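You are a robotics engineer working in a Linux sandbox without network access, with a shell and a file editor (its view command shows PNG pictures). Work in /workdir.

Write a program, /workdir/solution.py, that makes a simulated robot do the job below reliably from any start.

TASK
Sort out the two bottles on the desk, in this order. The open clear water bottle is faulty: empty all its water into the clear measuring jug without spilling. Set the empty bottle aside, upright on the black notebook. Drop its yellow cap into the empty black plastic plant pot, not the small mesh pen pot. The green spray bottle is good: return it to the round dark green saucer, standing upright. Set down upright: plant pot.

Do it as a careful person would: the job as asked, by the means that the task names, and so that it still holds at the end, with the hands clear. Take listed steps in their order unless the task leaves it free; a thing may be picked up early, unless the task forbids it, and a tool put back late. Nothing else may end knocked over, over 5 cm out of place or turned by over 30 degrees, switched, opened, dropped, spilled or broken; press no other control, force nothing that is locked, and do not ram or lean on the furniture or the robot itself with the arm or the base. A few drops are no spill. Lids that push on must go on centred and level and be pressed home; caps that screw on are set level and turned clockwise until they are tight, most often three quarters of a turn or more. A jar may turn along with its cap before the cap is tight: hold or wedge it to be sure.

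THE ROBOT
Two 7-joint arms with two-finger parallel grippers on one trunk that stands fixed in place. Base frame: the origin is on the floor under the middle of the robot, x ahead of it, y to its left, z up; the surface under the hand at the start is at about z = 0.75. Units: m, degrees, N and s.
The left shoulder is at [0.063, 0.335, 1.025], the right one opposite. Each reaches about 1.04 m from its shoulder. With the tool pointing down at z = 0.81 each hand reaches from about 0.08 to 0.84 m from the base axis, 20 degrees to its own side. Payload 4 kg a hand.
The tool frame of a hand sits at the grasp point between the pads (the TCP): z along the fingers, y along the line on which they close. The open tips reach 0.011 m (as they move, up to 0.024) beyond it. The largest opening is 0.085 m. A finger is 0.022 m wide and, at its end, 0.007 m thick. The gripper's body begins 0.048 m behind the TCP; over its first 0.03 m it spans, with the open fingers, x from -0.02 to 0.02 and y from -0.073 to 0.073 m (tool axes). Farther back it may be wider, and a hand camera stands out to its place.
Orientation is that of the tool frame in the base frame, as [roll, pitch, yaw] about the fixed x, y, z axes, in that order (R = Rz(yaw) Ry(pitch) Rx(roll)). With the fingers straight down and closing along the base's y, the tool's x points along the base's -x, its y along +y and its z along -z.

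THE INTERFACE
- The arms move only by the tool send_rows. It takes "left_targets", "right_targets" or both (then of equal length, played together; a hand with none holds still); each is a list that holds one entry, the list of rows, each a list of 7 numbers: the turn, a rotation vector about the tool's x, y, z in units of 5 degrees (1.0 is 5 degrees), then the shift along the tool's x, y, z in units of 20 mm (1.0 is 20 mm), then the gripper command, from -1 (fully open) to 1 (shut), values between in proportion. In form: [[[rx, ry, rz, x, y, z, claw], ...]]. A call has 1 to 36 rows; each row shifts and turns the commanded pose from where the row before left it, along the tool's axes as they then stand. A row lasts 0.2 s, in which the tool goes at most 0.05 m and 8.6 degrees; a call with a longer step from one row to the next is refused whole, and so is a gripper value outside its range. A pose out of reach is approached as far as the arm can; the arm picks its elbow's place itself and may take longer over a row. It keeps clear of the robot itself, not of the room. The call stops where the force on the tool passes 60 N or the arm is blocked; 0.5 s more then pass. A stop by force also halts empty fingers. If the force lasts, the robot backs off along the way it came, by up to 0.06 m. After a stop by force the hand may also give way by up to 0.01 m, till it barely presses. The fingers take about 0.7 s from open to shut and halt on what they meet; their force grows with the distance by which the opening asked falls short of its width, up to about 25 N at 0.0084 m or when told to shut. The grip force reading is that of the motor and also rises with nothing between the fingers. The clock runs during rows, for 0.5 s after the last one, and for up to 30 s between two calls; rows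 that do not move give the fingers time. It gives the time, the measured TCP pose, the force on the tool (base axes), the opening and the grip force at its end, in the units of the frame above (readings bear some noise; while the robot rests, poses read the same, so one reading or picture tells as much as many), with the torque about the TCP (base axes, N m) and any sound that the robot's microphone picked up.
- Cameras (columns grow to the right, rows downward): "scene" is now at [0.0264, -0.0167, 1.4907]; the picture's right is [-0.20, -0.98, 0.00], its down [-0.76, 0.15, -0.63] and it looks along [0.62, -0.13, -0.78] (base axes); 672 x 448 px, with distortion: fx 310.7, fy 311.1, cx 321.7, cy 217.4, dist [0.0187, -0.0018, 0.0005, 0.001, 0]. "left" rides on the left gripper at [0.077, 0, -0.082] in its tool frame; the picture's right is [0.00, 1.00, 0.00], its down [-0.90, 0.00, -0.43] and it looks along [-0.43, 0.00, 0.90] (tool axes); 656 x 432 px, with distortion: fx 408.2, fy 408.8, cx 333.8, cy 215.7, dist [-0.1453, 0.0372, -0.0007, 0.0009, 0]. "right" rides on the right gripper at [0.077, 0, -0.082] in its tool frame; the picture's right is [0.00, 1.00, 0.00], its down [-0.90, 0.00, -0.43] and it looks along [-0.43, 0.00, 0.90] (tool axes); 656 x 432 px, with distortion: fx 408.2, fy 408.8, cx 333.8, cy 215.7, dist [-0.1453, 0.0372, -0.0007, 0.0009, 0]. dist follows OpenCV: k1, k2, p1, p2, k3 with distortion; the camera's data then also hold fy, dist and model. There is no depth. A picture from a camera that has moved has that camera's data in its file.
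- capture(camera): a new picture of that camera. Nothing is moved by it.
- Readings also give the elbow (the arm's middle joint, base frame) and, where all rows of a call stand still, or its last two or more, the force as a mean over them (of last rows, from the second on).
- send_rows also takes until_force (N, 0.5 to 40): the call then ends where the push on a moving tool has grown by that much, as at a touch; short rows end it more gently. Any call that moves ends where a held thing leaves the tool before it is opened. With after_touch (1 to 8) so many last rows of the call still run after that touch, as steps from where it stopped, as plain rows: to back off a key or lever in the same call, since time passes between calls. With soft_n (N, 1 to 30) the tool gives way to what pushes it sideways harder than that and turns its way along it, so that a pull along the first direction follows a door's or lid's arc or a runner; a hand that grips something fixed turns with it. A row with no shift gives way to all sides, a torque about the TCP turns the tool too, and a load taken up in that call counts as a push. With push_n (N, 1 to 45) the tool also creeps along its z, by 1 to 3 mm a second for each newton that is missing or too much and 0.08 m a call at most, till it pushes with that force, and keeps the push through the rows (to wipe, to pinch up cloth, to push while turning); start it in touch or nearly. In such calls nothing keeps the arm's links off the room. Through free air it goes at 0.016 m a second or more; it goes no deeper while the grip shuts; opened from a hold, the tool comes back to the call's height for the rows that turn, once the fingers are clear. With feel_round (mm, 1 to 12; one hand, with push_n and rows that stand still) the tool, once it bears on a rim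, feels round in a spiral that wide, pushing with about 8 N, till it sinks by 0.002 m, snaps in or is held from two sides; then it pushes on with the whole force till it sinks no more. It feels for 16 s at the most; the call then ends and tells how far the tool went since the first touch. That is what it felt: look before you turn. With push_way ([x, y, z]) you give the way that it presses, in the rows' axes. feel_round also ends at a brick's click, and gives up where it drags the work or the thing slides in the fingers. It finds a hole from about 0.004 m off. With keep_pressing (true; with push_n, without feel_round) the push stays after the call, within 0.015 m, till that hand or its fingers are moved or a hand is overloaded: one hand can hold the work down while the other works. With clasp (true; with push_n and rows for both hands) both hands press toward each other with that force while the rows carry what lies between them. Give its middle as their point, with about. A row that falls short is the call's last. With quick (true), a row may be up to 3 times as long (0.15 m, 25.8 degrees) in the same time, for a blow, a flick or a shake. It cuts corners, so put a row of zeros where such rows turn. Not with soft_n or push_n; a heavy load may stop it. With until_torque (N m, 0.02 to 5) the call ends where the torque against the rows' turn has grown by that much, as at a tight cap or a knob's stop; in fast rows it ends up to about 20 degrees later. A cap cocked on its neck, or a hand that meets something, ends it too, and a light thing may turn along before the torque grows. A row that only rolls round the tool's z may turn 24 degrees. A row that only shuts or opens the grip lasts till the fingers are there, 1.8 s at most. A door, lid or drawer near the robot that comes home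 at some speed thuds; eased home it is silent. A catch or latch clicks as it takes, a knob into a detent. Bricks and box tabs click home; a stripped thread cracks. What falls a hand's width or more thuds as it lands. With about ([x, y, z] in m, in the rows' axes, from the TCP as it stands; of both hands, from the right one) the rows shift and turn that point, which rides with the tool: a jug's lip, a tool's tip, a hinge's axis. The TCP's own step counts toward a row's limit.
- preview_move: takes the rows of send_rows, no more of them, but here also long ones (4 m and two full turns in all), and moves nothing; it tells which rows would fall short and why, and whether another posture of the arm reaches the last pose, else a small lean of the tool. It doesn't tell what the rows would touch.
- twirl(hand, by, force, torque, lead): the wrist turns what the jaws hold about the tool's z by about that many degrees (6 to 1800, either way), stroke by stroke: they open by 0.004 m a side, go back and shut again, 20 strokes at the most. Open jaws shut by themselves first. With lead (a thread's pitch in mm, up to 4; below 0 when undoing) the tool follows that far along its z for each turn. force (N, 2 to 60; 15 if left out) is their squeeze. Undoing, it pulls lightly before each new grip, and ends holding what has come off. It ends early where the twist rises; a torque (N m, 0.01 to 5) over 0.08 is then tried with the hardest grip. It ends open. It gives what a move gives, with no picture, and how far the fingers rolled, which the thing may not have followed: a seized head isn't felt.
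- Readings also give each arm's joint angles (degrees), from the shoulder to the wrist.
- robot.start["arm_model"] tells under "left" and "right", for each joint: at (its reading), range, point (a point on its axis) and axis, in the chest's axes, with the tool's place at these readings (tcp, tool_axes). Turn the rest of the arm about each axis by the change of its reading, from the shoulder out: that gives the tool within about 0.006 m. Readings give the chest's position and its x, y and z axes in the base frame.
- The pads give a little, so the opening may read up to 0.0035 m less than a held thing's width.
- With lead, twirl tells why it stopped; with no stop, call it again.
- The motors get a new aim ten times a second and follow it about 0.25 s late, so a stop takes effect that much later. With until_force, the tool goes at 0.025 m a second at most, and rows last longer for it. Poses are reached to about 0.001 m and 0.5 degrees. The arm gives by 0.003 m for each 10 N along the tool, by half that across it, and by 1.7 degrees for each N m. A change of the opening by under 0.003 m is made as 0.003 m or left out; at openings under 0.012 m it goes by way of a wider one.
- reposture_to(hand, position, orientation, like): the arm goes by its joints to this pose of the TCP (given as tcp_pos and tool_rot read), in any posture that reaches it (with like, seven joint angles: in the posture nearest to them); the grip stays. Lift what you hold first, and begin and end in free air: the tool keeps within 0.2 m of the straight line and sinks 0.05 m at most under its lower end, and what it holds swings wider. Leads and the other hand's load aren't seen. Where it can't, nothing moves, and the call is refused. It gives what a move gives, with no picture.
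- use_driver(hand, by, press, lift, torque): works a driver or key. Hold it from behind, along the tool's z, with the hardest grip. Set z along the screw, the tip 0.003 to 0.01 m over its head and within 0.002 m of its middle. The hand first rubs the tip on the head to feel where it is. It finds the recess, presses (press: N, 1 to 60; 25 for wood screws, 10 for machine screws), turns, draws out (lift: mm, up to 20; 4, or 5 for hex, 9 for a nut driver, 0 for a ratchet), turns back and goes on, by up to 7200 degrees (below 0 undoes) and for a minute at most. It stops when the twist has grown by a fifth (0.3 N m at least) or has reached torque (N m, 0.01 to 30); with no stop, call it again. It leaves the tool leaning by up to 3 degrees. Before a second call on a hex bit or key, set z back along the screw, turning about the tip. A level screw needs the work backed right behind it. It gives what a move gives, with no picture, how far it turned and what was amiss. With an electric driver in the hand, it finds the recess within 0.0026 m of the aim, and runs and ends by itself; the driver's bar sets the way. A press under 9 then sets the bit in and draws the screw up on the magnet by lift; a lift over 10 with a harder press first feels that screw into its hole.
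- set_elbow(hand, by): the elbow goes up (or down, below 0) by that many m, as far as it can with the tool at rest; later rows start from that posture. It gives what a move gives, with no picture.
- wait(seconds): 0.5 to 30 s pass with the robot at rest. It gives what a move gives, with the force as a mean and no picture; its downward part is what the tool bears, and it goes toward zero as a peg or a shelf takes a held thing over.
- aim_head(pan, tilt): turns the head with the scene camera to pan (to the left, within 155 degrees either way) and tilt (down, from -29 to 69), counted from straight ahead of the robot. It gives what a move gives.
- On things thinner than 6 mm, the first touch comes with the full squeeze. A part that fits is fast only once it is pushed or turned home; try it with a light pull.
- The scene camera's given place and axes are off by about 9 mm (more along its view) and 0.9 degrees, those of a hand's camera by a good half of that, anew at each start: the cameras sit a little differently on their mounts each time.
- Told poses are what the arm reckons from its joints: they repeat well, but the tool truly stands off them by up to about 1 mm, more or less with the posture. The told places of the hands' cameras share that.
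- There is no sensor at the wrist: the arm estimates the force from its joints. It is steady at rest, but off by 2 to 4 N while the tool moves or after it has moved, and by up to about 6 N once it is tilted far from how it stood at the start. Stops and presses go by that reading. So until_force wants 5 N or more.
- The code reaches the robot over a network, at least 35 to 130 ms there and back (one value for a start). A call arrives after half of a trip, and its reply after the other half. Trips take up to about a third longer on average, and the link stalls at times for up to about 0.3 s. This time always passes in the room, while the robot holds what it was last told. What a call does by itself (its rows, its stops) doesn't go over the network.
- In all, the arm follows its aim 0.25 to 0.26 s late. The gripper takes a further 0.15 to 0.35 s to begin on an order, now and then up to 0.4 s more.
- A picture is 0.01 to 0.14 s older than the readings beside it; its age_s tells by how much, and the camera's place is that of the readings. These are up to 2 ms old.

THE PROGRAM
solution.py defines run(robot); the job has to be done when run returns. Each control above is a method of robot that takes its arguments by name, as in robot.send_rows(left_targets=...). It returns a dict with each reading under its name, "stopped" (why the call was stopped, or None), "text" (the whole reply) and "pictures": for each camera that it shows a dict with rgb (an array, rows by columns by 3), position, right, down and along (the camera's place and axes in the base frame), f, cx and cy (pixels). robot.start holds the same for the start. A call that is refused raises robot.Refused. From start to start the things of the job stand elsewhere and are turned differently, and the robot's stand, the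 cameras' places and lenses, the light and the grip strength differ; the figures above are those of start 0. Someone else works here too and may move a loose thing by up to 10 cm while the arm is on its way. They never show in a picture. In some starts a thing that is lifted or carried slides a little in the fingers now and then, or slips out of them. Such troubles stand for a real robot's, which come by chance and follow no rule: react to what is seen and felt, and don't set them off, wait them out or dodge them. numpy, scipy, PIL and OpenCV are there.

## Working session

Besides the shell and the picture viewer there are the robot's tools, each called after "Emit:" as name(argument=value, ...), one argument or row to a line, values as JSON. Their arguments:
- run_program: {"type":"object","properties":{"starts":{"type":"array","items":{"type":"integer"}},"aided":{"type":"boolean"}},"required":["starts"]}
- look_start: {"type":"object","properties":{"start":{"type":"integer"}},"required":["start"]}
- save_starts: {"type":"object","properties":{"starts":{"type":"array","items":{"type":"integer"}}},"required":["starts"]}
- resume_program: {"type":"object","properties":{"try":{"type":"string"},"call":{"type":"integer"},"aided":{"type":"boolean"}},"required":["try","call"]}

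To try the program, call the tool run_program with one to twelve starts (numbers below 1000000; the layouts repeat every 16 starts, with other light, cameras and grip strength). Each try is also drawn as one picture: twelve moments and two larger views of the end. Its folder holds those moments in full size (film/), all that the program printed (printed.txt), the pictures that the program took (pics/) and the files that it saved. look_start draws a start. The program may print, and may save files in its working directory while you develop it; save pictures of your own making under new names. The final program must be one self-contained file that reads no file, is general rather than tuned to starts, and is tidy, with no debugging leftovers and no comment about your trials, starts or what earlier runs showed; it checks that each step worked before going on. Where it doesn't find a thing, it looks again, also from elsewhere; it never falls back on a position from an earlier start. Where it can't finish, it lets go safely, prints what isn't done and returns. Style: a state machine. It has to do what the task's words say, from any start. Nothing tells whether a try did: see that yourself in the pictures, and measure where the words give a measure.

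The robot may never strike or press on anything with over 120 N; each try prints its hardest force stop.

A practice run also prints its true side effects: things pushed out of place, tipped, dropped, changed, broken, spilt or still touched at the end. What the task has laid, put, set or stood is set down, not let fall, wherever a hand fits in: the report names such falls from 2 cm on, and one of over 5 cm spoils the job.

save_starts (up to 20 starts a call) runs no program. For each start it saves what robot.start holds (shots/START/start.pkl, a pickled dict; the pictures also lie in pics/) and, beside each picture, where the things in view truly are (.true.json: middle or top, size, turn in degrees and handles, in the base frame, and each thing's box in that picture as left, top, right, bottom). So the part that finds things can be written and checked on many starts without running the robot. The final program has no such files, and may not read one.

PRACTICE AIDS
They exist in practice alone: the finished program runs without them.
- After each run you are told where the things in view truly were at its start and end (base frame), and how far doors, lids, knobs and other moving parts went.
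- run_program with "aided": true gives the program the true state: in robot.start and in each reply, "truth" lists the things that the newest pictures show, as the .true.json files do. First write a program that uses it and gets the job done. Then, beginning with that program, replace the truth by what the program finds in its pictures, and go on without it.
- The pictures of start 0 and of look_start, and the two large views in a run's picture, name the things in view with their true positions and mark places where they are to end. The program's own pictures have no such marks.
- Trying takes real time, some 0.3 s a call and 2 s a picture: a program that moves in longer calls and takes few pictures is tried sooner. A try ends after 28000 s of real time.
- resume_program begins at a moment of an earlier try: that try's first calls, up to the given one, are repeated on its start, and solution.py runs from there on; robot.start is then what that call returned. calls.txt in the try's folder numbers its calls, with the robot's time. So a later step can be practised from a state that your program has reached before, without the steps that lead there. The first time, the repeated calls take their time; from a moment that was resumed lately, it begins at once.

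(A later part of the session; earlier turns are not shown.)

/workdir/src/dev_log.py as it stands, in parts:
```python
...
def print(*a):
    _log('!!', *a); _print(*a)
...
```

View /workdir/view/check_0.jpg

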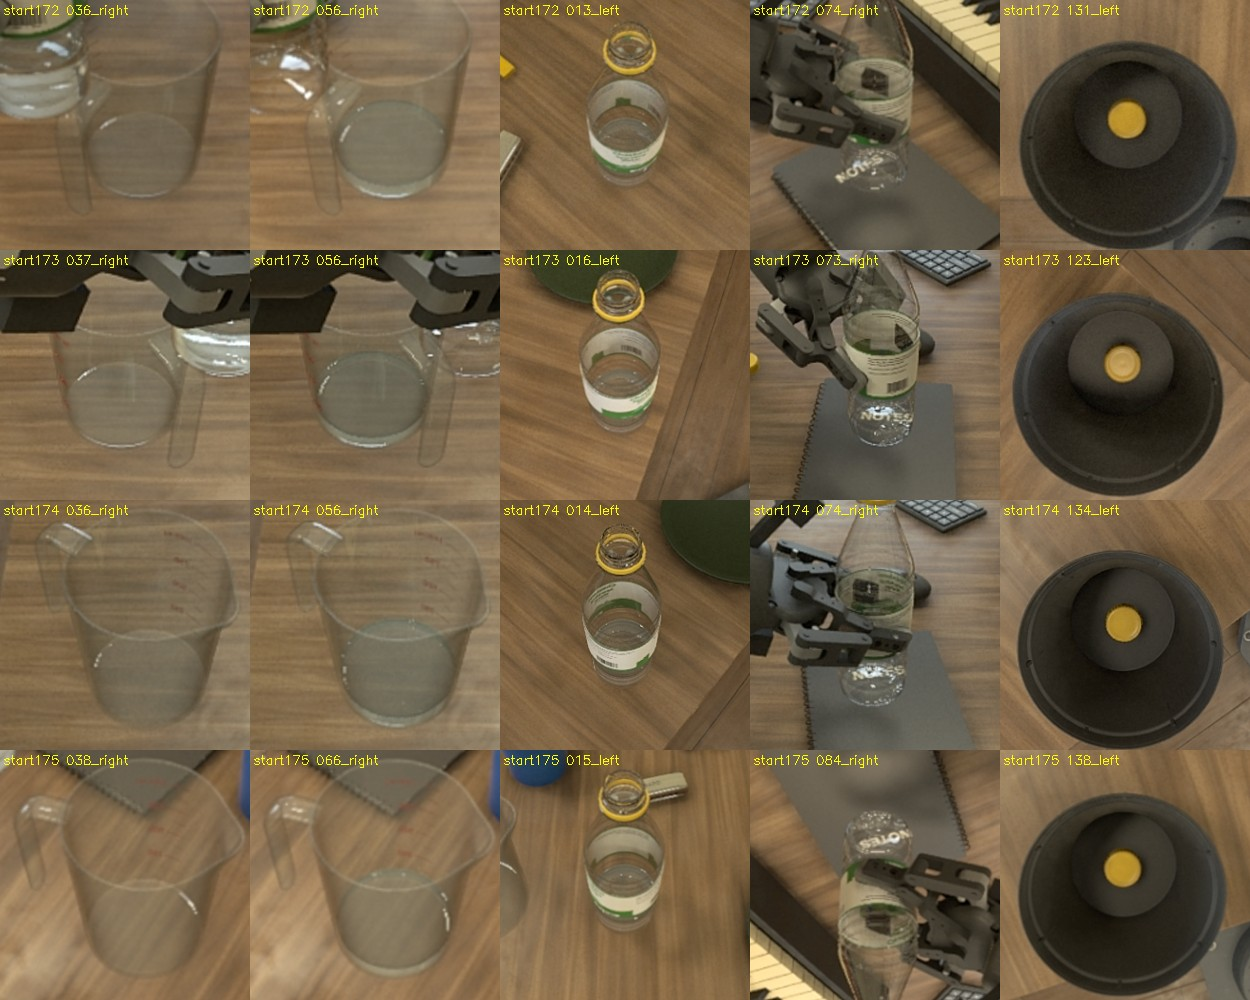

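View /workdir/view/check_1.jpg

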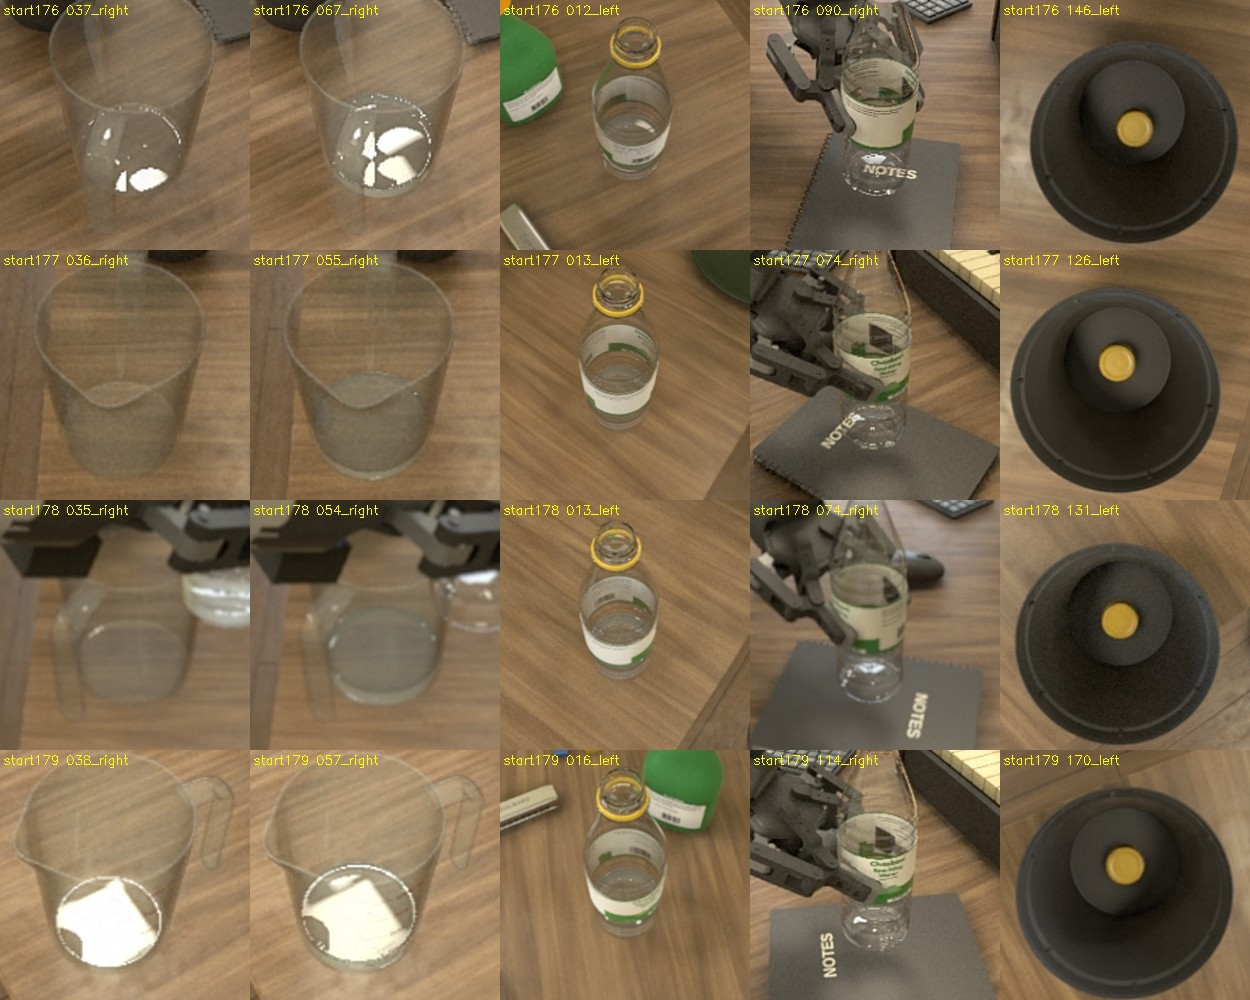

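View /workdir/view/check_2.jpg

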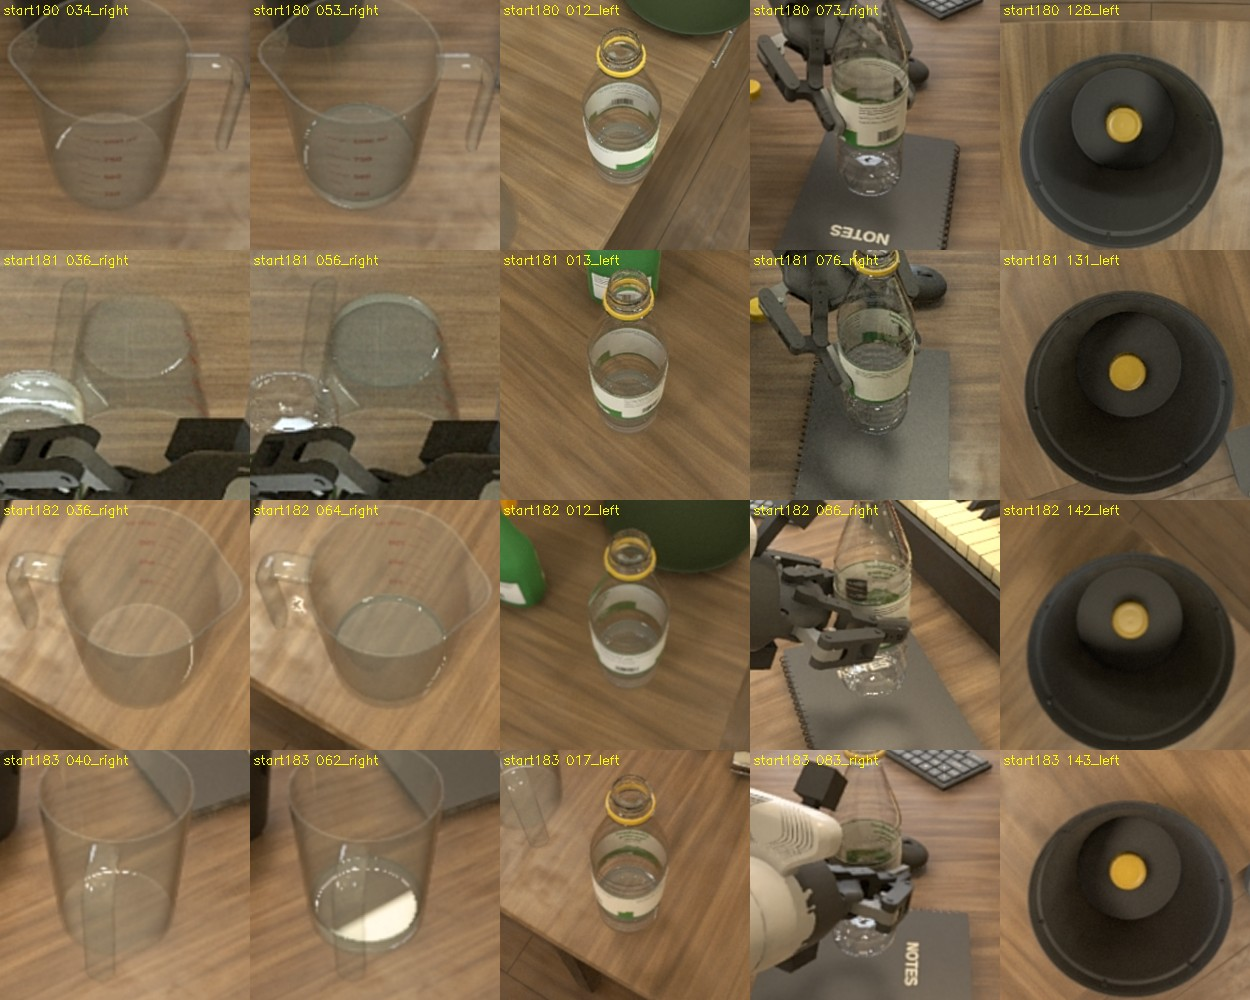

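View /workdir/runs/028_start179/film.png

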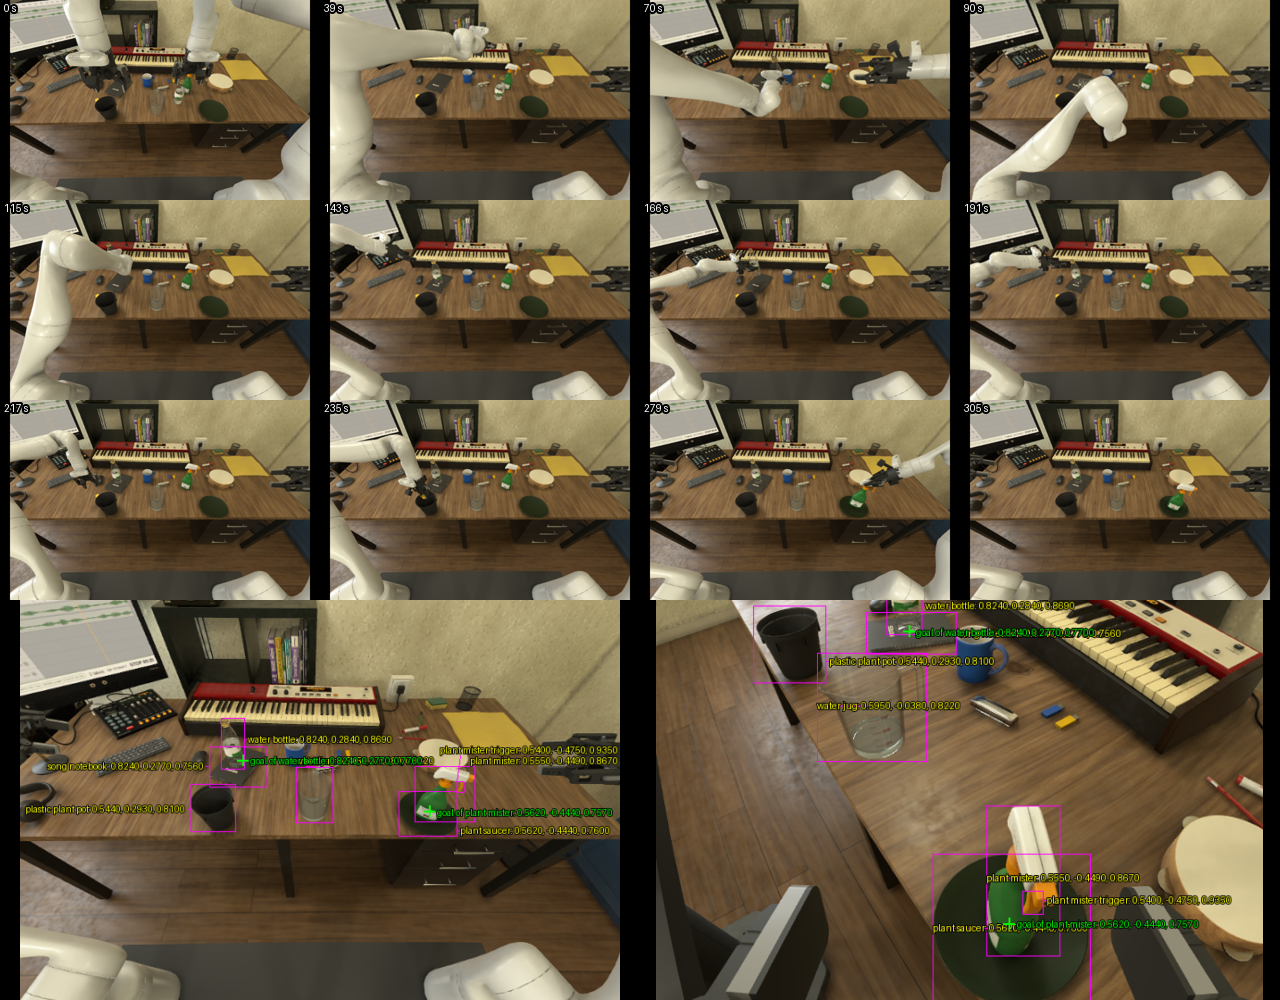

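View /workdir/runs/028_start172/film.png

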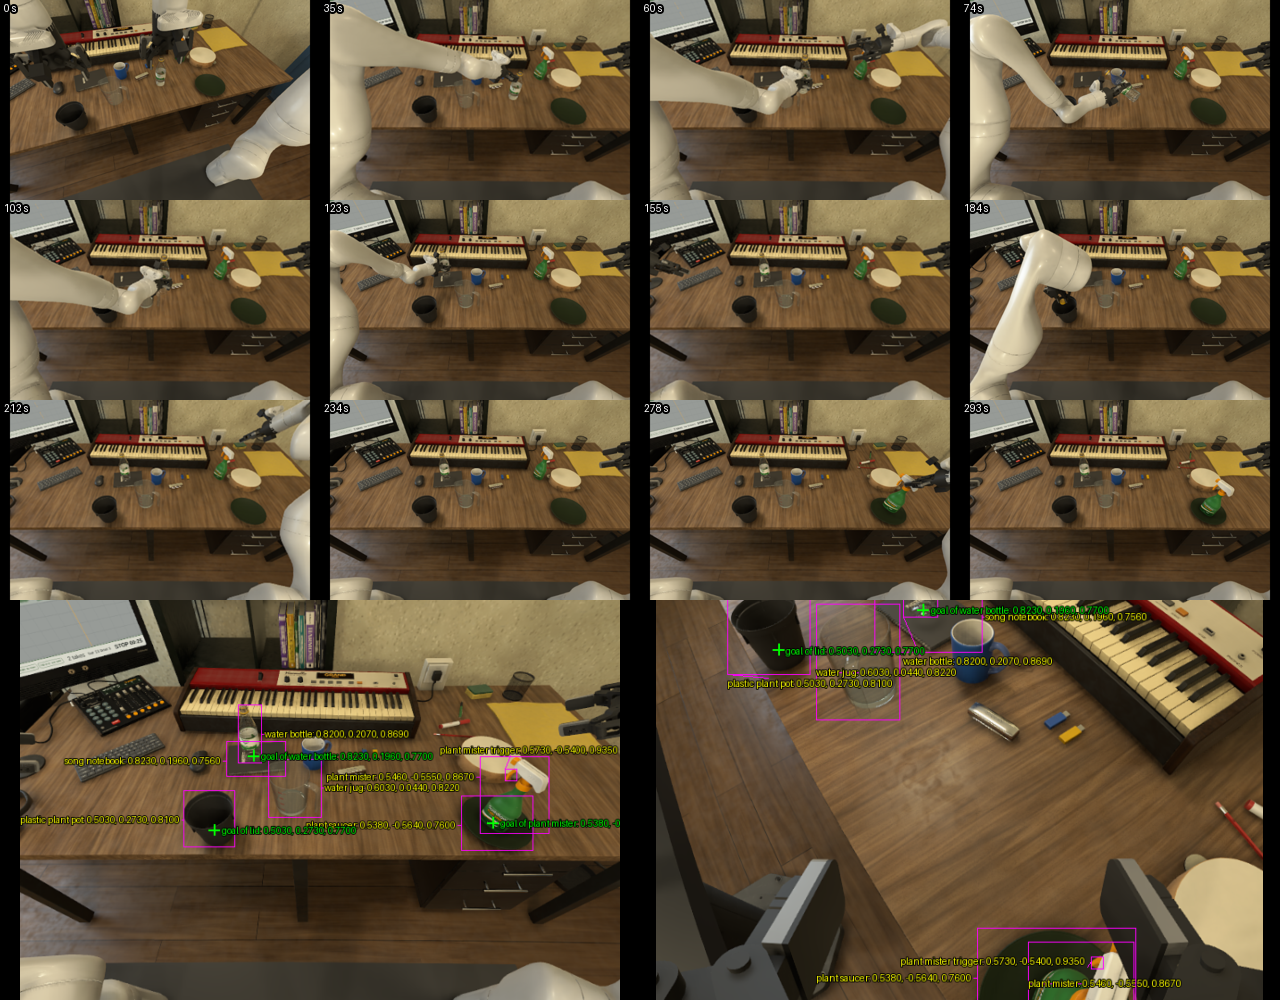

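```bash
cd /workdir && cmp solution.py old/solution_028.py && python3 - <<'E'
import ast,re,collections
s=open('solution.py').read(); t=ast.parse(s)
names=set()
for n in ast.walk(t):
    if isinstance(n,(ast.FunctionDef,ast.ClassDef)): names.add(n.name)
    elif isinstance(n,ast.Name) and isinstance(n.ctx,ast.Store): names.add(n.id)
    elif isinstance(n,ast.Attribute) and isinstance(n.ctx,ast.Store): names.add(n.attr)
    elif isinstance(n,ast.alias): names.add(n.asname or n.name)
c=collections.Counter(re.findall(r'\w+',s))
print('used once:',[n for n in names if c[n]<2])
E
grep -nE "open\(|truth|pickle|imwrite|debug|TODO|start ?[0-9]|trial|earlier run" solution.py; grep -n "print(" solution.py; awk 'length > 120' solution.py | wc -l
```

```text
used once: []
1189:                print(f"{state}: {setback}")
1194:                print(f"Not done: {words}.")
1531:            print("pour: no water is seen to have come into the jug")
0
```

Emit:
run_program(
  starts=[184,185,186,187,188,189,190,191,192,193,194,195],
)

```text
start 184: the program ran to its end; ended at 269 s after 155 calls; force stops 0; side effects: none; picture: runs/029_start184/film.png
truly, at the start (base frame, m): water bottle middle [0.557, -0.32, 0.856], turned 31.0 degrees; water jug middle [0.527, 0.016, 0.822], turned 174.0 degrees; song notebook middle [0.779, 0.199, 0.756], turned -90.0 degrees; lid middle [0.62, 0.42, 0.756], turned -90.0 degrees; plastic plant pot middle [0.566, 0.257, 0.81], turned 82.0 degrees; plant mister middle [0.866, -0.347, 0.862], turned 80.0 degrees; plant saucer middle [0.51, -0.603, 0.76], turned 101.0 degrees
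truly, at the end (base frame, m): water bottle middle [0.781, 0.2, 0.869], turned 30.0 degrees; water jug middle [0.527, 0.016, 0.822], turned 174.0 degrees; song notebook middle [0.779, 0.199, 0.756], turned -90.0 degrees; plastic plant pot middle [0.566, 0.257, 0.81], turned 82.0 degrees; plant mister middle [0.504, -0.606, 0.867], turned 60.0 degrees; plant saucer middle [0.51, -0.603, 0.76], turned 101.0 degrees; plant mister trigger middle [0.489, -0.633, 0.935], turned to -0.0 degrees (shut 0.0, open 20.0)
truly, parts that move: plant mister trigger turns from 0 (shut) to 20 (open) degrees: -0 at the start, -0 to -0 on the way, -0 at the end; a three piano key turns from 0 (shut) to 2 (open) degrees: -0 at the start, -0 to -0 on the way, -0 at the end; b three piano key turns from 0 (shut) to 2 (open) degrees: -0 at the start, -0 to -0 on the way, -0 at the end; g three piano key turns from 0 (shut) to 2 (open) degrees: -0 at the start, -0 to -0 on the way, -0 at the end; c four piano key turns from 0 (shut) to 2 (open) degrees: -0 at the start, -0 to -0 on the way, -0 at the end; d four piano key turns from 0 (shut) to 2 (open) degrees: -0 at the start, -0 to -0 on the way, -0 at the end; f three piano key turns from 0 (shut) to 2 (open) degrees: -0 at the start, -0 to -0 on the way, -0 at the end; e four piano key turns from 0 (shut) to 2 (open) degrees: -0 at the start, -0 to -0 on the way, -0 at the end

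start 185: the program ran to its end; ended at 264 s after 155 calls; force stops 0; side effects: none; picture: runs/029_start185/film.png
truly, at the start (base frame, m): water bottle middle [0.525, -0.321, 0.856], turned 135.0 degrees; water jug middle [0.579, 0.047, 0.822], turned 38.0 degrees; song notebook middle [0.86, 0.23, 0.756], turned -10.0 degrees; lid middle [0.67, 0.42, 0.756], turned -90.0 degrees; plastic plant pot middle [0.598, 0.239, 0.81], turned -104.0 degrees; plant mister middle [0.858, -0.328, 0.862], turned -173.0 degrees; plant saucer middle [0.591, -0.53, 0.76], turned -15.0 degrees
truly, at the end (base frame, m): water bottle middle [0.863, 0.238, 0.869], turned 169.0 degrees; water jug middle [0.579, 0.047, 0.822], turned 38.0 degrees; song notebook middle [0.86, 0.23, 0.756], turned -10.0 degrees; plastic plant pot middle [0.598, 0.239, 0.81], turned -104.0 degrees; plant mister middle [0.601, -0.529, 0.867], turned 165.0 degrees; plant saucer middle [0.591, -0.53, 0.76], turned -15.0 degrees; plant mister trigger middle [0.631, -0.537, 0.935], turned to -0.0 degrees (shut 0.0, open 20.0)
truly, parts that move: plant mister trigger turns from 0 (shut) to 20 (open) degrees: -0 at the start, -0 to -0 on the way, -0 at the end; g three piano key turns from 0 (shut) to 2 (open) degrees: -0 at the start, -0 to -0 on the way, -0 at the end; a three piano key turns from 0 (shut) to 2 (open) degrees: -0 at the start, -0 to -0 on the way, -0 at the end; f three piano key turns from 0 (shut) to 2 (open) degrees: -0 at the start, -0 to -0 on the way, -0 at the end; b three piano key turns from 0 (shut) to 2 (open) degrees: -0 at the start, -0 to -0 on the way, -0 at the end; e three piano key turns from 0 (shut) to 2 (open) degrees: -0 at the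 start, -0 to -0 on the way, -0 at the end; c four piano key turns from 0 (shut) to 2 (open) degrees: -0 at the start, -0 to -0 on the way, -0 at the end; d three piano key turns from 0 (shut) to 2 (open) degrees: -0 at the start, -0 to -0 on the way, -0 at the end

start 186: the program ran to its end; ended at 314 s after 183 calls; force stops 0; side effects: none; picture: runs/029_start186/film.png
truly, at the start (base frame, m): water bottle middle [0.468, -0.079, 0.856], turned -139.0 degrees; water jug middle [0.517, 0.173, 0.822], turned 23.0 degrees; song notebook middle [0.76, 0.23, 0.756], turned -10.0 degrees; lid middle [0.57, 0.42, 0.756], turned -90.0 degrees; plastic plant pot middle [0.457, 0.4, 0.81], turned -78.0 degrees; plant mister middle [0.764, -0.423, 0.862], turned 84.0 degrees; plant saucer middle [0.478, -0.378, 0.76], turned -104.0 degrees
truly, at the end (base frame, m): water bottle middle [0.764, 0.233, 0.869], turned -61.0 degrees; water jug middle [0.517, 0.173, 0.822], turned 23.0 degrees; song notebook middle [0.76, 0.23, 0.756], turned -10.0 degrees; lid middle [0.485, 0.404, 0.76], turned -155.0 degrees; plastic plant pot middle [0.457, 0.4, 0.81], turned -78.0 degrees; plant mister middle [0.474, -0.384, 0.867], turned 75.0 degrees; plant saucer middle [0.478, -0.378, 0.76], turned -104.0 degrees; plant mister trigger middle [0.466, -0.413, 0.935], turned to -0.0 degrees (shut 0.0, open 20.0); computer mouse middle [0.75, 0.45, 0.769], turned -82.0 degrees
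truly, parts that move: plant mister trigger turns from 0 (shut) to 20 (open) degrees: -0 at the start, -0 to -0 on the way, -0 at the end; a three piano key turns from 0 (shut) to 2 (open) degrees: -0 at the start, -0 to -0 on the way, -0 at the end; g three piano key turns from 0 (shut) to 2 (open) degrees: -0 at the start, -0 to -0 on the way, -0 at the end; b three piano key turns from 0 (shut) to 2 (open) degrees: -0 at the start, -0 to -0 on the way, -0 at the end; f three piano key turns from 0 (shut) to 2 (open) degrees: -0 at the start, -0 to -0 on the way, -0 at the end; c four piano key turns from 0 (shut) to 2 (open) degrees: -0 at the start, -0 to -0 on the way, -0 at the end; e three piano key turns from 0 (shut) to 2 (open) degrees: -0 at the start, -0 to -0 on the way, -0 at the end; d four piano key turns from 0 (shut) to 2 (open) degrees: -0 at the start, -0 to -0 on the way, -0 at the end
stand_sprayer: the right hand was stopped: stopped in row 10 (right hand): the held thing left the tool; the commanded pose is now the measured one

start 187: the program ran to its end; ended at 309 s after 181 calls; force stops 0; side effects: none; picture: runs/029_start187/film.png
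truly, at the start (base frame, m): water bottle middle [0.703, -0.205, 0.856], turned 168.0 degrees; water jug middle [0.591, 0.076, 0.822], turned -150.0 degrees; song notebook middle [0.839, 0.303, 0.756], turned 96.0 degrees; lid middle [0.67, 0.47, 0.756], turned -90.0 degrees; plastic plant pot middle [0.568, 0.328, 0.81], turned 28.0 degrees; plant mister middle [0.884, -0.345, 0.862], turned 134.0 degrees; plant saucer middle [0.57, -0.394, 0.76], turned 74.0 degrees
truly, at the end (base frame, m): water bottle middle [0.834, 0.321, 0.869], turned 151.0 degrees; water jug middle [0.591, 0.076, 0.822], turned -150.0 degrees; song notebook middle [0.839, 0.303, 0.756], turned 96.0 degrees; lid middle [0.561, 0.257, 0.76], turned -85.0 degrees; plastic plant pot middle [0.561, 0.259, 0.81], turned 28.0 degrees; plant mister middle [0.57, -0.4, 0.867], turned 104.0 degrees; plant saucer middle [0.57, -0.394, 0.76], turned 74.0 degrees; plant mister trigger middle [0.578, -0.43, 0.935], turned to -0.0 degrees (shut 0.0, open 20.0)
truly, parts that move: g six piano key turns from 0 (shut) to 2 (open) degrees: -0 at the start, -0 to -0 on the way, -0 at the end; f six piano key turns from 0 (shut) to 2 (open) degrees: -0 at the start, -0 to -0 on the way, -0 at the end; a six piano key turns from 0 (shut) to 2 (open) degrees: -0 at the start, -0 to -0 on the way, -0 at the end; e six piano key turns from 0 (shut) to 2 (open) degrees: -0 at the start, -0 to -0 on the way, -0 at the end; d six piano key turns from 0 (shut) to 2 (open) degrees: -0 at the start, -0 to -0 on the way, -0 at the end; b six piano key turns from 0 (shut) to 2 (open) degrees: -0 at the start, -0 to -0 on the way, -0 at the end; g three piano key turns from 0 (shut) to 2 (open) degrees: -0 at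 the start, -0 to -0 on the way, -0 at the end; f three piano key turns from 0 (shut) to 2 (open) degrees: -0 at the start, -0 to -0 on the way, -0 at the end
take_cap: the pot has moved

start 188: the program ran to its end; ended at 349 s after 209 calls; force stops 0; side effects: none; picture: runs/029_start188/film.png
truly, at the start (base frame, m): water bottle middle [0.658, -0.256, 0.856], turned -135.0 degrees; water jug middle [0.603, 0.044, 0.822], turned -121.0 degrees; song notebook middle [0.823, 0.196, 0.756], turned 7.0 degrees; lid middle [0.62, 0.37, 0.756], turned -90.0 degrees; plastic plant pot middle [0.503, 0.273, 0.81], turned -6.0 degrees; plant mister middle [0.862, -0.476, 0.862], turned -157.0 degrees; plant saucer middle [0.538, -0.564, 0.76], turned 168.0 degrees
truly, at the end (base frame, m): water bottle middle [0.819, 0.204, 0.869], turned -106.0 degrees; water jug middle [0.603, 0.044, 0.822], turned -121.0 degrees; song notebook middle [0.823, 0.196, 0.756], turned 7.0 degrees; lid middle [0.489, 0.279, 0.77], turned 6.0 degrees; plastic plant pot middle [0.503, 0.273, 0.81], turned -6.0 degrees; plant mister middle [0.547, -0.555, 0.867], turned -150.0 degrees; plant saucer middle [0.538, -0.564, 0.76], turned 168.0 degrees; plant mister trigger middle [0.574, -0.54, 0.935], turned to -0.0 degrees (shut 0.0, open 20.0)
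truly, parts that move: plant mister trigger turns from 0 (shut) to 20 (open) degrees: -0 at the start, -0 to -0 on the way, -0 at the end; b five piano key turns from 0 (shut) to 2 (open) degrees: -0 at the start, -0 to -0 on the way, -0 at the end; c six piano key turns from 0 (shut) to 2 (open) degrees: -0 at the start, -0 to -0 on the way, -0 at the end; d six piano key turns from 0 (shut) to 2 (open) degrees: -0 at the start, -0 to -0 on the way, -0 at the end; a five piano key turns from 0 (shut) to 2 (open) degrees: -0 at the start, -0 to -0 on the way, -0 at the end; e six piano key turns from 0 (shut) to 2 (open) degrees: -0 at the start, -0 to -0 on the way, -0 at the end; f six piano key turns from 0 (shut) to 2 (open) degrees: -0 at the start, -0 to -0 on the way, -0 at the end; g six piano key turns from 0 (shut) to 2 (open) degrees: -0 at the start, -0 to -0 on the way, -0 at the end
take_cap: the left hand was stopped: stopped in row 10 (left hand): the held thing left the tool; the commanded pose is now the measured one
take_sprayer: the right hand was stopped: stopped in row 5 (right hand): the held thing left the tool; the commanded pose is now the measured one

start 189: the program ran to its end; ended at 314 s after 157 calls; force stops 0; side effects: none; picture: runs/029_start189/film.png
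truly, at the start (base frame, m): water bottle middle [0.426, -0.038, 0.856], turned -119.0 degrees; water jug middle [0.536, 0.122, 0.822], turned -62.0 degrees; song notebook middle [0.734, 0.329, 0.756], turned -5.0 degrees; lid middle [0.57, 0.47, 0.756], turned -90.0 degrees; plastic plant pot middle [0.442, 0.421, 0.81], turned 171.0 degrees; plant mister middle [0.724, -0.336, 0.862], turned -22.0 degrees; plant saucer middle [0.525, -0.237, 0.76], turned -110.0 degrees
truly, at the end (base frame, m): water bottle middle [0.736, 0.335, 0.869], turned -89.0 degrees; water jug middle [0.536, 0.122, 0.822], turned -62.0 degrees; song notebook middle [0.734, 0.329, 0.756], turned -5.0 degrees; lid middle [0.447, 0.423, 0.76], turned -144.0 degrees; plastic plant pot middle [0.442, 0.421, 0.81], turned 171.0 degrees; plant mister middle [0.517, -0.233, 0.867], turned -15.0 degrees; plant saucer middle [0.525, -0.237, 0.76], turned -110.0 degrees; plant mister trigger middle [0.487, -0.225, 0.935], turned to -0.0 degrees (shut 0.0, open 20.0); tambourine middle [0.755, -0.541, 0.774], turned -90.0 degrees; computer mouse middle [0.75, 0.5, 0.769], turned -82.0 degrees
truly, parts that move: plant mister trigger turns from 0 (shut) to 20 (open) degrees: -0 at the start, -0 to -0 on the way, -0 at the end; b four piano key turns from 0 (shut) to 2 (open) degrees: -0 at the start, -0 to -0 on the way, -0 at the end; c five piano key turns from 0 (shut) to 2 (open) degrees: -0 at the start, -0 to -0 on the way, -0 at the end; a four piano key turns from 0 (shut) to 2 (open) degrees: -0 at the start, -0 to -0 on the way, -0 at the end; d five piano key turns from 0 (shut) to 2 (open) degrees: -0 at the start, -0 to -0 on the way, -0 at the end; g four piano key turns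 from 0 (shut) to 2 (open) degrees: -0 at the start, -0 to -0 on the way, -0 at the end; e five piano key turns from 0 (shut) to 2 (open) degrees: -0 at the start, -0 to -0 on the way, -0 at the end; f three piano key turns from 0 (shut) to 2 (open) degrees: -0 at the start, -0 to -0 on the way, -0 at the end

start 190: the program ran to its end; ended at 264 s after 154 calls; force stops 0; side effects: none; picture: runs/029_start190/film.png
truly, at the start (base frame, m): water bottle middle [0.471, -0.332, 0.856], turned 76.0 degrees; water jug middle [0.507, -0.019, 0.822], turned 146.0 degrees; song notebook middle [0.74, 0.205, 0.756], turned 10.0 degrees; lid middle [0.57, 0.37, 0.756], turned -90.0 degrees; plastic plant pot middle [0.444, 0.309, 0.81], turned -93.0 degrees; plant mister middle [0.814, -0.325, 0.862], turned 135.0 degrees; plant saucer middle [0.482, -0.568, 0.76], turned -12.0 degrees
truly, at the end (base frame, m): water bottle middle [0.743, 0.208, 0.869], turned 155.0 degrees; water jug middle [0.507, -0.019, 0.822], turned 146.0 degrees; song notebook middle [0.74, 0.205, 0.756], turned 10.0 degrees; lid middle [0.444, 0.309, 0.76], turned -117.0 degrees; plastic plant pot middle [0.444, 0.309, 0.81], turned -93.0 degrees; plant mister middle [0.481, -0.568, 0.867], turned 75.0 degrees; plant saucer middle [0.482, -0.568, 0.76], turned -12.0 degrees; plant mister trigger middle [0.473, -0.598, 0.935], turned to -0.0 degrees (shut 0.0, open 20.0); tambourine middle [0.755, -0.641, 0.774], turned -90.0 degrees
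truly, parts that move: plant mister trigger turns from 0 (shut) to 20 (open) degrees: -0 at the start, -0 to -0 on the way, -0 at the end; g three piano key turns from 0 (shut) to 2 (open) degrees: -0 at the start, -0 to -0 on the way, -0 at the end; f three piano key turns from 0 (shut) to 2 (open) degrees: -0 at the start, -0 to -0 on the way, -0 at the end; a three piano key turns from 0 (shut) to 2 (open) degrees: -0 at the start, -0 to -0 on the way, -0 at the end; e three piano key turns from 0 (shut) to 2 (open) degrees: -0 at the start, -0 to -0 on the way, -0 at the end; d three piano key turns from 0 (shut) to 2 (open) degrees: -0 at the start, -0 to -0 on the way, -0 at the end; b three piano key turns from 0 (shut) to 2 (open) degrees: -0 at the start, -0 to -0 on the way, -0 at the end; c three piano key turns from 0 (shut) to 2 (open) degrees: -0 at the start, -0 to -0 on the way, -0 at the end

start 191: the program ran to its end; ended at 276 s after 160 calls; force stops 0; side effects: none; picture: runs/029_start191/film.png
truly, at the start (base frame, m): water bottle middle [0.607, -0.075, 0.856], turned -146.0 degrees; water jug middle [0.611, 0.093, 0.822], turned 104.0 degrees; song notebook middle [0.81, 0.23, 0.756], turned -10.0 degrees; lid middle [0.62, 0.42, 0.756], turned -90.0 degrees; plastic plant pot middle [0.517, 0.279, 0.81], turned -172.0 degrees; plant mister middle [0.823, -0.38, 0.862], turned -165.0 degrees; plant saucer middle [0.572, -0.298, 0.76], turned 88.0 degrees
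truly, at the end (base frame, m): water bottle middle [0.809, 0.239, 0.869], turned -166.0 degrees; water jug middle [0.611, 0.093, 0.822], turned 104.0 degrees; song notebook middle [0.81, 0.23, 0.756], turned -10.0 degrees; lid middle [0.518, 0.278, 0.76], turned -118.0 degrees; plastic plant pot middle [0.517, 0.279, 0.81], turned -171.0 degrees; plant mister middle [0.579, -0.286, 0.867], turned -134.0 degrees; plant saucer middle [0.572, -0.298, 0.76], turned 88.0 degrees; plant mister trigger middle [0.6, -0.264, 0.935], turned to -0.0 degrees (shut 0.0, open 20.0)
truly, parts that move: b three piano key turns from 0 (shut) to 2 (open) degrees: -0 at the start, -0 to -0 on the way, -0 at the end; c four piano key turns from 0 (shut) to 2 (open) degrees: -0 at the start, -0 to -0 on the way, -0 at the end; a three piano key turns from 0 (shut) to 2 (open) degrees: -0 at the start, -0 to -0 on the way, -0 at the end; d four piano key turns from 0 (shut) to 2 (open) degrees: -0 at the start, -0 to -0 on the way, -0 at the end; e four piano key turns from 0 (shut) to 2 (open) degrees: -0 at the start, -0 to -0 on the way, -0 at the end; g three piano key turns from 0 (shut) to 2 (open) degrees: -0 at the start, -0 to -0 on the way, -0 at the end; f four piano key turns from 0 (shut) to 2 (open) degrees: -0 at the start, -0 to -0 on the way, -0 at the end; f three piano key turns from 0 (shut) to 2 (open) degrees: -0 at the start, -0 to -0 on the way, -0 at the end

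start 192: the program ran to its end; ended at 259 s after 152 calls; force stops 0; side effects: none; picture: runs/029_start192/film.png
truly, at the start (base frame, m): water bottle middle [0.576, -0.103, 0.856], turned 54.0 degrees; water jug middle [0.526, 0.12, 0.822], turned -134.0 degrees; song notebook middle [0.76, 0.28, 0.756], turned -10.0 degrees; lid middle [0.57, 0.47, 0.756], turned -90.0 degrees; plastic plant pot middle [0.554, 0.331, 0.81], turned 122.0 degrees; plant mister middle [0.643, -0.216, 0.862], turned 16.0 degrees; plant saucer middle [0.48, -0.55, 0.76], turned -94.0 degrees; plant mister trigger middle [0.613, -0.225, 0.93], turned to -0.0 degrees (shut 0.0, open 20.0)
truly, at the end (base frame, m): water bottle middle [0.765, 0.286, 0.869], turned 108.0 degrees; water jug middle [0.526, 0.12, 0.822], turned -134.0 degrees; song notebook middle [0.76, 0.28, 0.756], turned -10.0 degrees; lid middle [0.552, 0.333, 0.76], turned -128.0 degrees; plastic plant pot middle [0.554, 0.331, 0.81], turned 122.0 degrees; plant mister middle [0.476, -0.538, 0.867], turned -61.0 degrees; plant saucer middle [0.48, -0.55, 0.76], turned -94.0 degrees; plant mister trigger middle [0.461, -0.511, 0.935], turned to -0.0 degrees (shut 0.0, open 20.0); tambourine middle [0.755, -0.541, 0.774], turned -90.0 degrees; computer mouse middle [0.75, 0.5, 0.769], turned -82.0 degrees
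truly, parts that move: plant mister trigger turns from 0 (shut) to 20 (open) degrees: -0 at the start, -0 to -0 on the way, -0 at the end; f five piano key turns from 0 (shut) to 2 (open) degrees: -0 at the start, -0 to -0 on the way, -0 at the end; e five piano key turns from 0 (shut) to 2 (open) degrees: -0 at the start, -0 to -0 on the way, -0 at the end; d five piano key turns from 0 (shut) to 2 (open) degrees: -0 at the start, -0 to -0 on the way, -0 at the end; g five piano key turns from 0 (shut) to 2 (open) degrees: -0 at the start, -0 to -0 on the way, -0 at the end; a five piano key turns from 0 (shut) to 2 (open) degrees: -0 at the start, -0 to -0 on the way, -0 at the end; b five piano key turns from 0 (shut) to 2 (open) degrees: -0 at the start, -0 to -0 on the way, -0 at the end; c six piano key turns from 0 (shut) to 2 (open) degrees: -0 at the start, -0 to -0 on the way, -0 at the end

start 193: the program ran to its end; ended at 278 s after 152 calls; force stops 0; side effects: none; picture: runs/029_start193/film.png
truly, at the start (base frame, m): water bottle middle [0.554, -0.264, 0.856], turned -17.0 degrees; water jug middle [0.5, 0.084, 0.822], turned 83.0 degrees; song notebook middle [0.777, 0.307, 0.756], turned 26.0 degrees; lid middle [0.62, 0.47, 0.756], turned -90.0 degrees; plastic plant pot middle [0.553, 0.314, 0.81], turned -148.0 degrees; plant mister middle [0.808, -0.217, 0.862], turned -157.0 degrees; plant saucer middle [0.522, -0.545, 0.76], turned -101.0 degrees
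truly, at the end (base frame, m): water bottle middle [0.778, 0.312, 0.869], turned -4.0 degrees; water jug middle [0.5, 0.084, 0.822], turned 83.0 degrees; song notebook middle [0.777, 0.307, 0.756], turned 26.0 degrees; lid middle [0.555, 0.311, 0.76], turned -117.0 degrees; plastic plant pot middle [0.553, 0.314, 0.81], turned -148.0 degrees; plant mister middle [0.529, -0.534, 0.867], turned -134.0 degrees; plant saucer middle [0.522, -0.545, 0.76], turned -101.0 degrees; plant mister trigger middle [0.55, -0.512, 0.935], turned to -0.0 degrees (shut 0.0, open 20.0)
truly, parts that move: plant mister trigger turns from 0 (shut) to 20 (open) degrees: -0 at the start, -0 to -0 on the way, -0 at the end; g four piano key turns from 0 (shut) to 2 (open) degrees: -0 at the start, -0 to -0 on the way, -0 at the end; f four piano key turns from 0 (shut) to 2 (open) degrees: -0 at the start, -0 to -0 on the way, -0 at the end; a four piano key turns from 0 (shut) to 2 (open) degrees: -0 at the start, -0 to -0 on the way, -0 at the end; e four piano key turns from 0 (shut) to 2 (open) degrees: -0 at the start, -0 to -0 on the way, -0 at the end; f three piano key turns from 0 (shut) to 2 (open) degrees: -0 at the start, -0 to -0 on the way, -0 at the end; g three piano key turns from 0 (shut) to 2 (open) degrees: -0 at the start, -0 to -0 on the way, -0 at the end; e three piano key turns from 0 (shut) to 2 (open) degrees: -0 at the start, -0 to -0 on the way, -0 at the end

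start 194: the program ran to its end; ended at 303 s after 173 calls; force stops 0; side effects: none; picture: runs/029_start194/film.png
truly, at the start (base frame, m): water bottle middle [0.532, -0.213, 0.856], turned -56.0 degrees; water jug middle [0.512, 0.091, 0.822], turned -119.0 degrees; song notebook middle [0.758, 0.217, 0.756], turned -103.0 degrees; lid middle [0.62, 0.42, 0.756], turned -90.0 degrees; plastic plant pot middle [0.496, 0.329, 0.81], turned -128.0 degrees; plant mister middle [0.727, -0.414, 0.862], turned -141.0 degrees; plant saucer middle [0.522, -0.594, 0.76], turned -111.0 degrees
truly, at the end (base frame, m): water bottle middle [0.759, 0.221, 0.869], turned -45.0 degrees; water jug middle [0.512, 0.091, 0.822], turned -119.0 degrees; song notebook middle [0.758, 0.217, 0.756], turned -103.0 degrees; lid middle [0.497, 0.33, 0.76], turned -116.0 degrees; plastic plant pot middle [0.496, 0.329, 0.81], turned -128.0 degrees; plant mister middle [0.529, -0.583, 0.867], turned -150.0 degrees; plant saucer middle [0.522, -0.594, 0.76], turned -111.0 degrees; plant mister trigger middle [0.556, -0.568, 0.935], turned to -0.0 degrees (shut 0.0, open 20.0)
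truly, parts that move: plant mister trigger turns from 0 (shut) to 20 (open) degrees: -0 at the start, -0 to -0 on the way, -0 at the end; a three piano key turns from 0 (shut) to 2 (open) degrees: -0 at the start, -0 to -0 on the way, -0 at the end; g three piano key turns from 0 (shut) to 2 (open) degrees: -0 at the start, -0 to -0 on the way, -0 at the end; b three piano key turns from 0 (shut) to 2 (open) degrees: -0 at the start, -0 to -0 on the way, -0 at the end; f three piano key turns from 0 (shut) to 2 (open) degrees: -0 at the start, -0 to -0 on the way, -0 at the end; c four piano key turns from 0 (shut) to 2 (open) degrees: -0 at the start, -0 to -0 on the way, -0 at the end; d four piano key turns from 0 (shut) to 2 (open) degrees: -0 at the start, -0 to -0 on the way, -0 at the end; e three piano key turns from 0 (shut) to 2 (open) degrees: -0 at the start, -0 to -0 on the way, -0 at the end
pour: reposture_to was refused: it found no way there; nothing moved

start 195: the program ran to its end; ended at 295 s after 174 calls; force stops 0; side effects: none; picture: runs/029_start195/film.png
truly, at the start (base frame, m): water bottle middle [0.659, -0.204, 0.856], turned -64.0 degrees; water jug middle [0.595, -0.038, 0.822], turned -5.0 degrees; song notebook middle [0.824, 0.277, 0.756], turned 68.0 degrees; lid middle [0.67, 0.42, 0.756], turned -90.0 degrees; plastic plant pot middle [0.544, 0.293, 0.81], turned 16.0 degrees; plant mister middle [0.764, -0.29, 0.862], turned 57.0 degrees; plant saucer middle [0.562, -0.444, 0.76], turned -179.0 degrees; plant mister trigger middle [0.748, -0.316, 0.93], turned to -0.0 degrees (shut 0.0, open 20.0)
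truly, at the end (base frame, m): water bottle middle [0.821, 0.286, 0.869], turned -24.0 degrees; water jug middle [0.595, -0.038, 0.822], turned -5.0 degrees; song notebook middle [0.824, 0.277, 0.756], turned 68.0 degrees; plastic plant pot middle [0.556, 0.229, 0.81], turned 16.0 degrees; plant mister middle [0.554, -0.451, 0.867], turned 60.0 degrees; plant saucer middle [0.562, -0.444, 0.76], turned -179.0 degrees; plant mister trigger middle [0.539, -0.477, 0.935], turned to -0.0 degrees (shut 0.0, open 20.0)
truly, parts that move: plant mister trigger turns from 0 (shut) to 20 (open) degrees: -0 at the start, -0 to -0 on the way, -0 at the end; f six piano key turns from 0 (shut) to 2 (open) degrees: -0 at the start, -0 to -0 on the way, -0 at the end; e six piano key turns from 0 (shut) to 2 (open) degrees: -0 at the start, -0 to -0 on the way, -0 at the end; g six piano key turns from 0 (shut) to 2 (open) degrees: -0 at the start, -0 to -0 on the way, -0 at the end; d six piano key turns from 0 (shut) to 2 (open) degrees: -0 at the start, -0 to -0 on the way, -0 at the end; f three piano key turns from 0 (shut) to 2 (open) degrees: -0 at the start, -0 to -0 on the way, -0 at the end; e three piano key turns from 0 (shut) to 2 (open) degrees: -0 at the start, -0 to -0 on the way, -0 at the end; g three piano key turns from 0 (shut) to 2 (open) degrees: -0 at the start, -0 to -0 on the way, -0 at the end
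take_cap: the pot has moved
```

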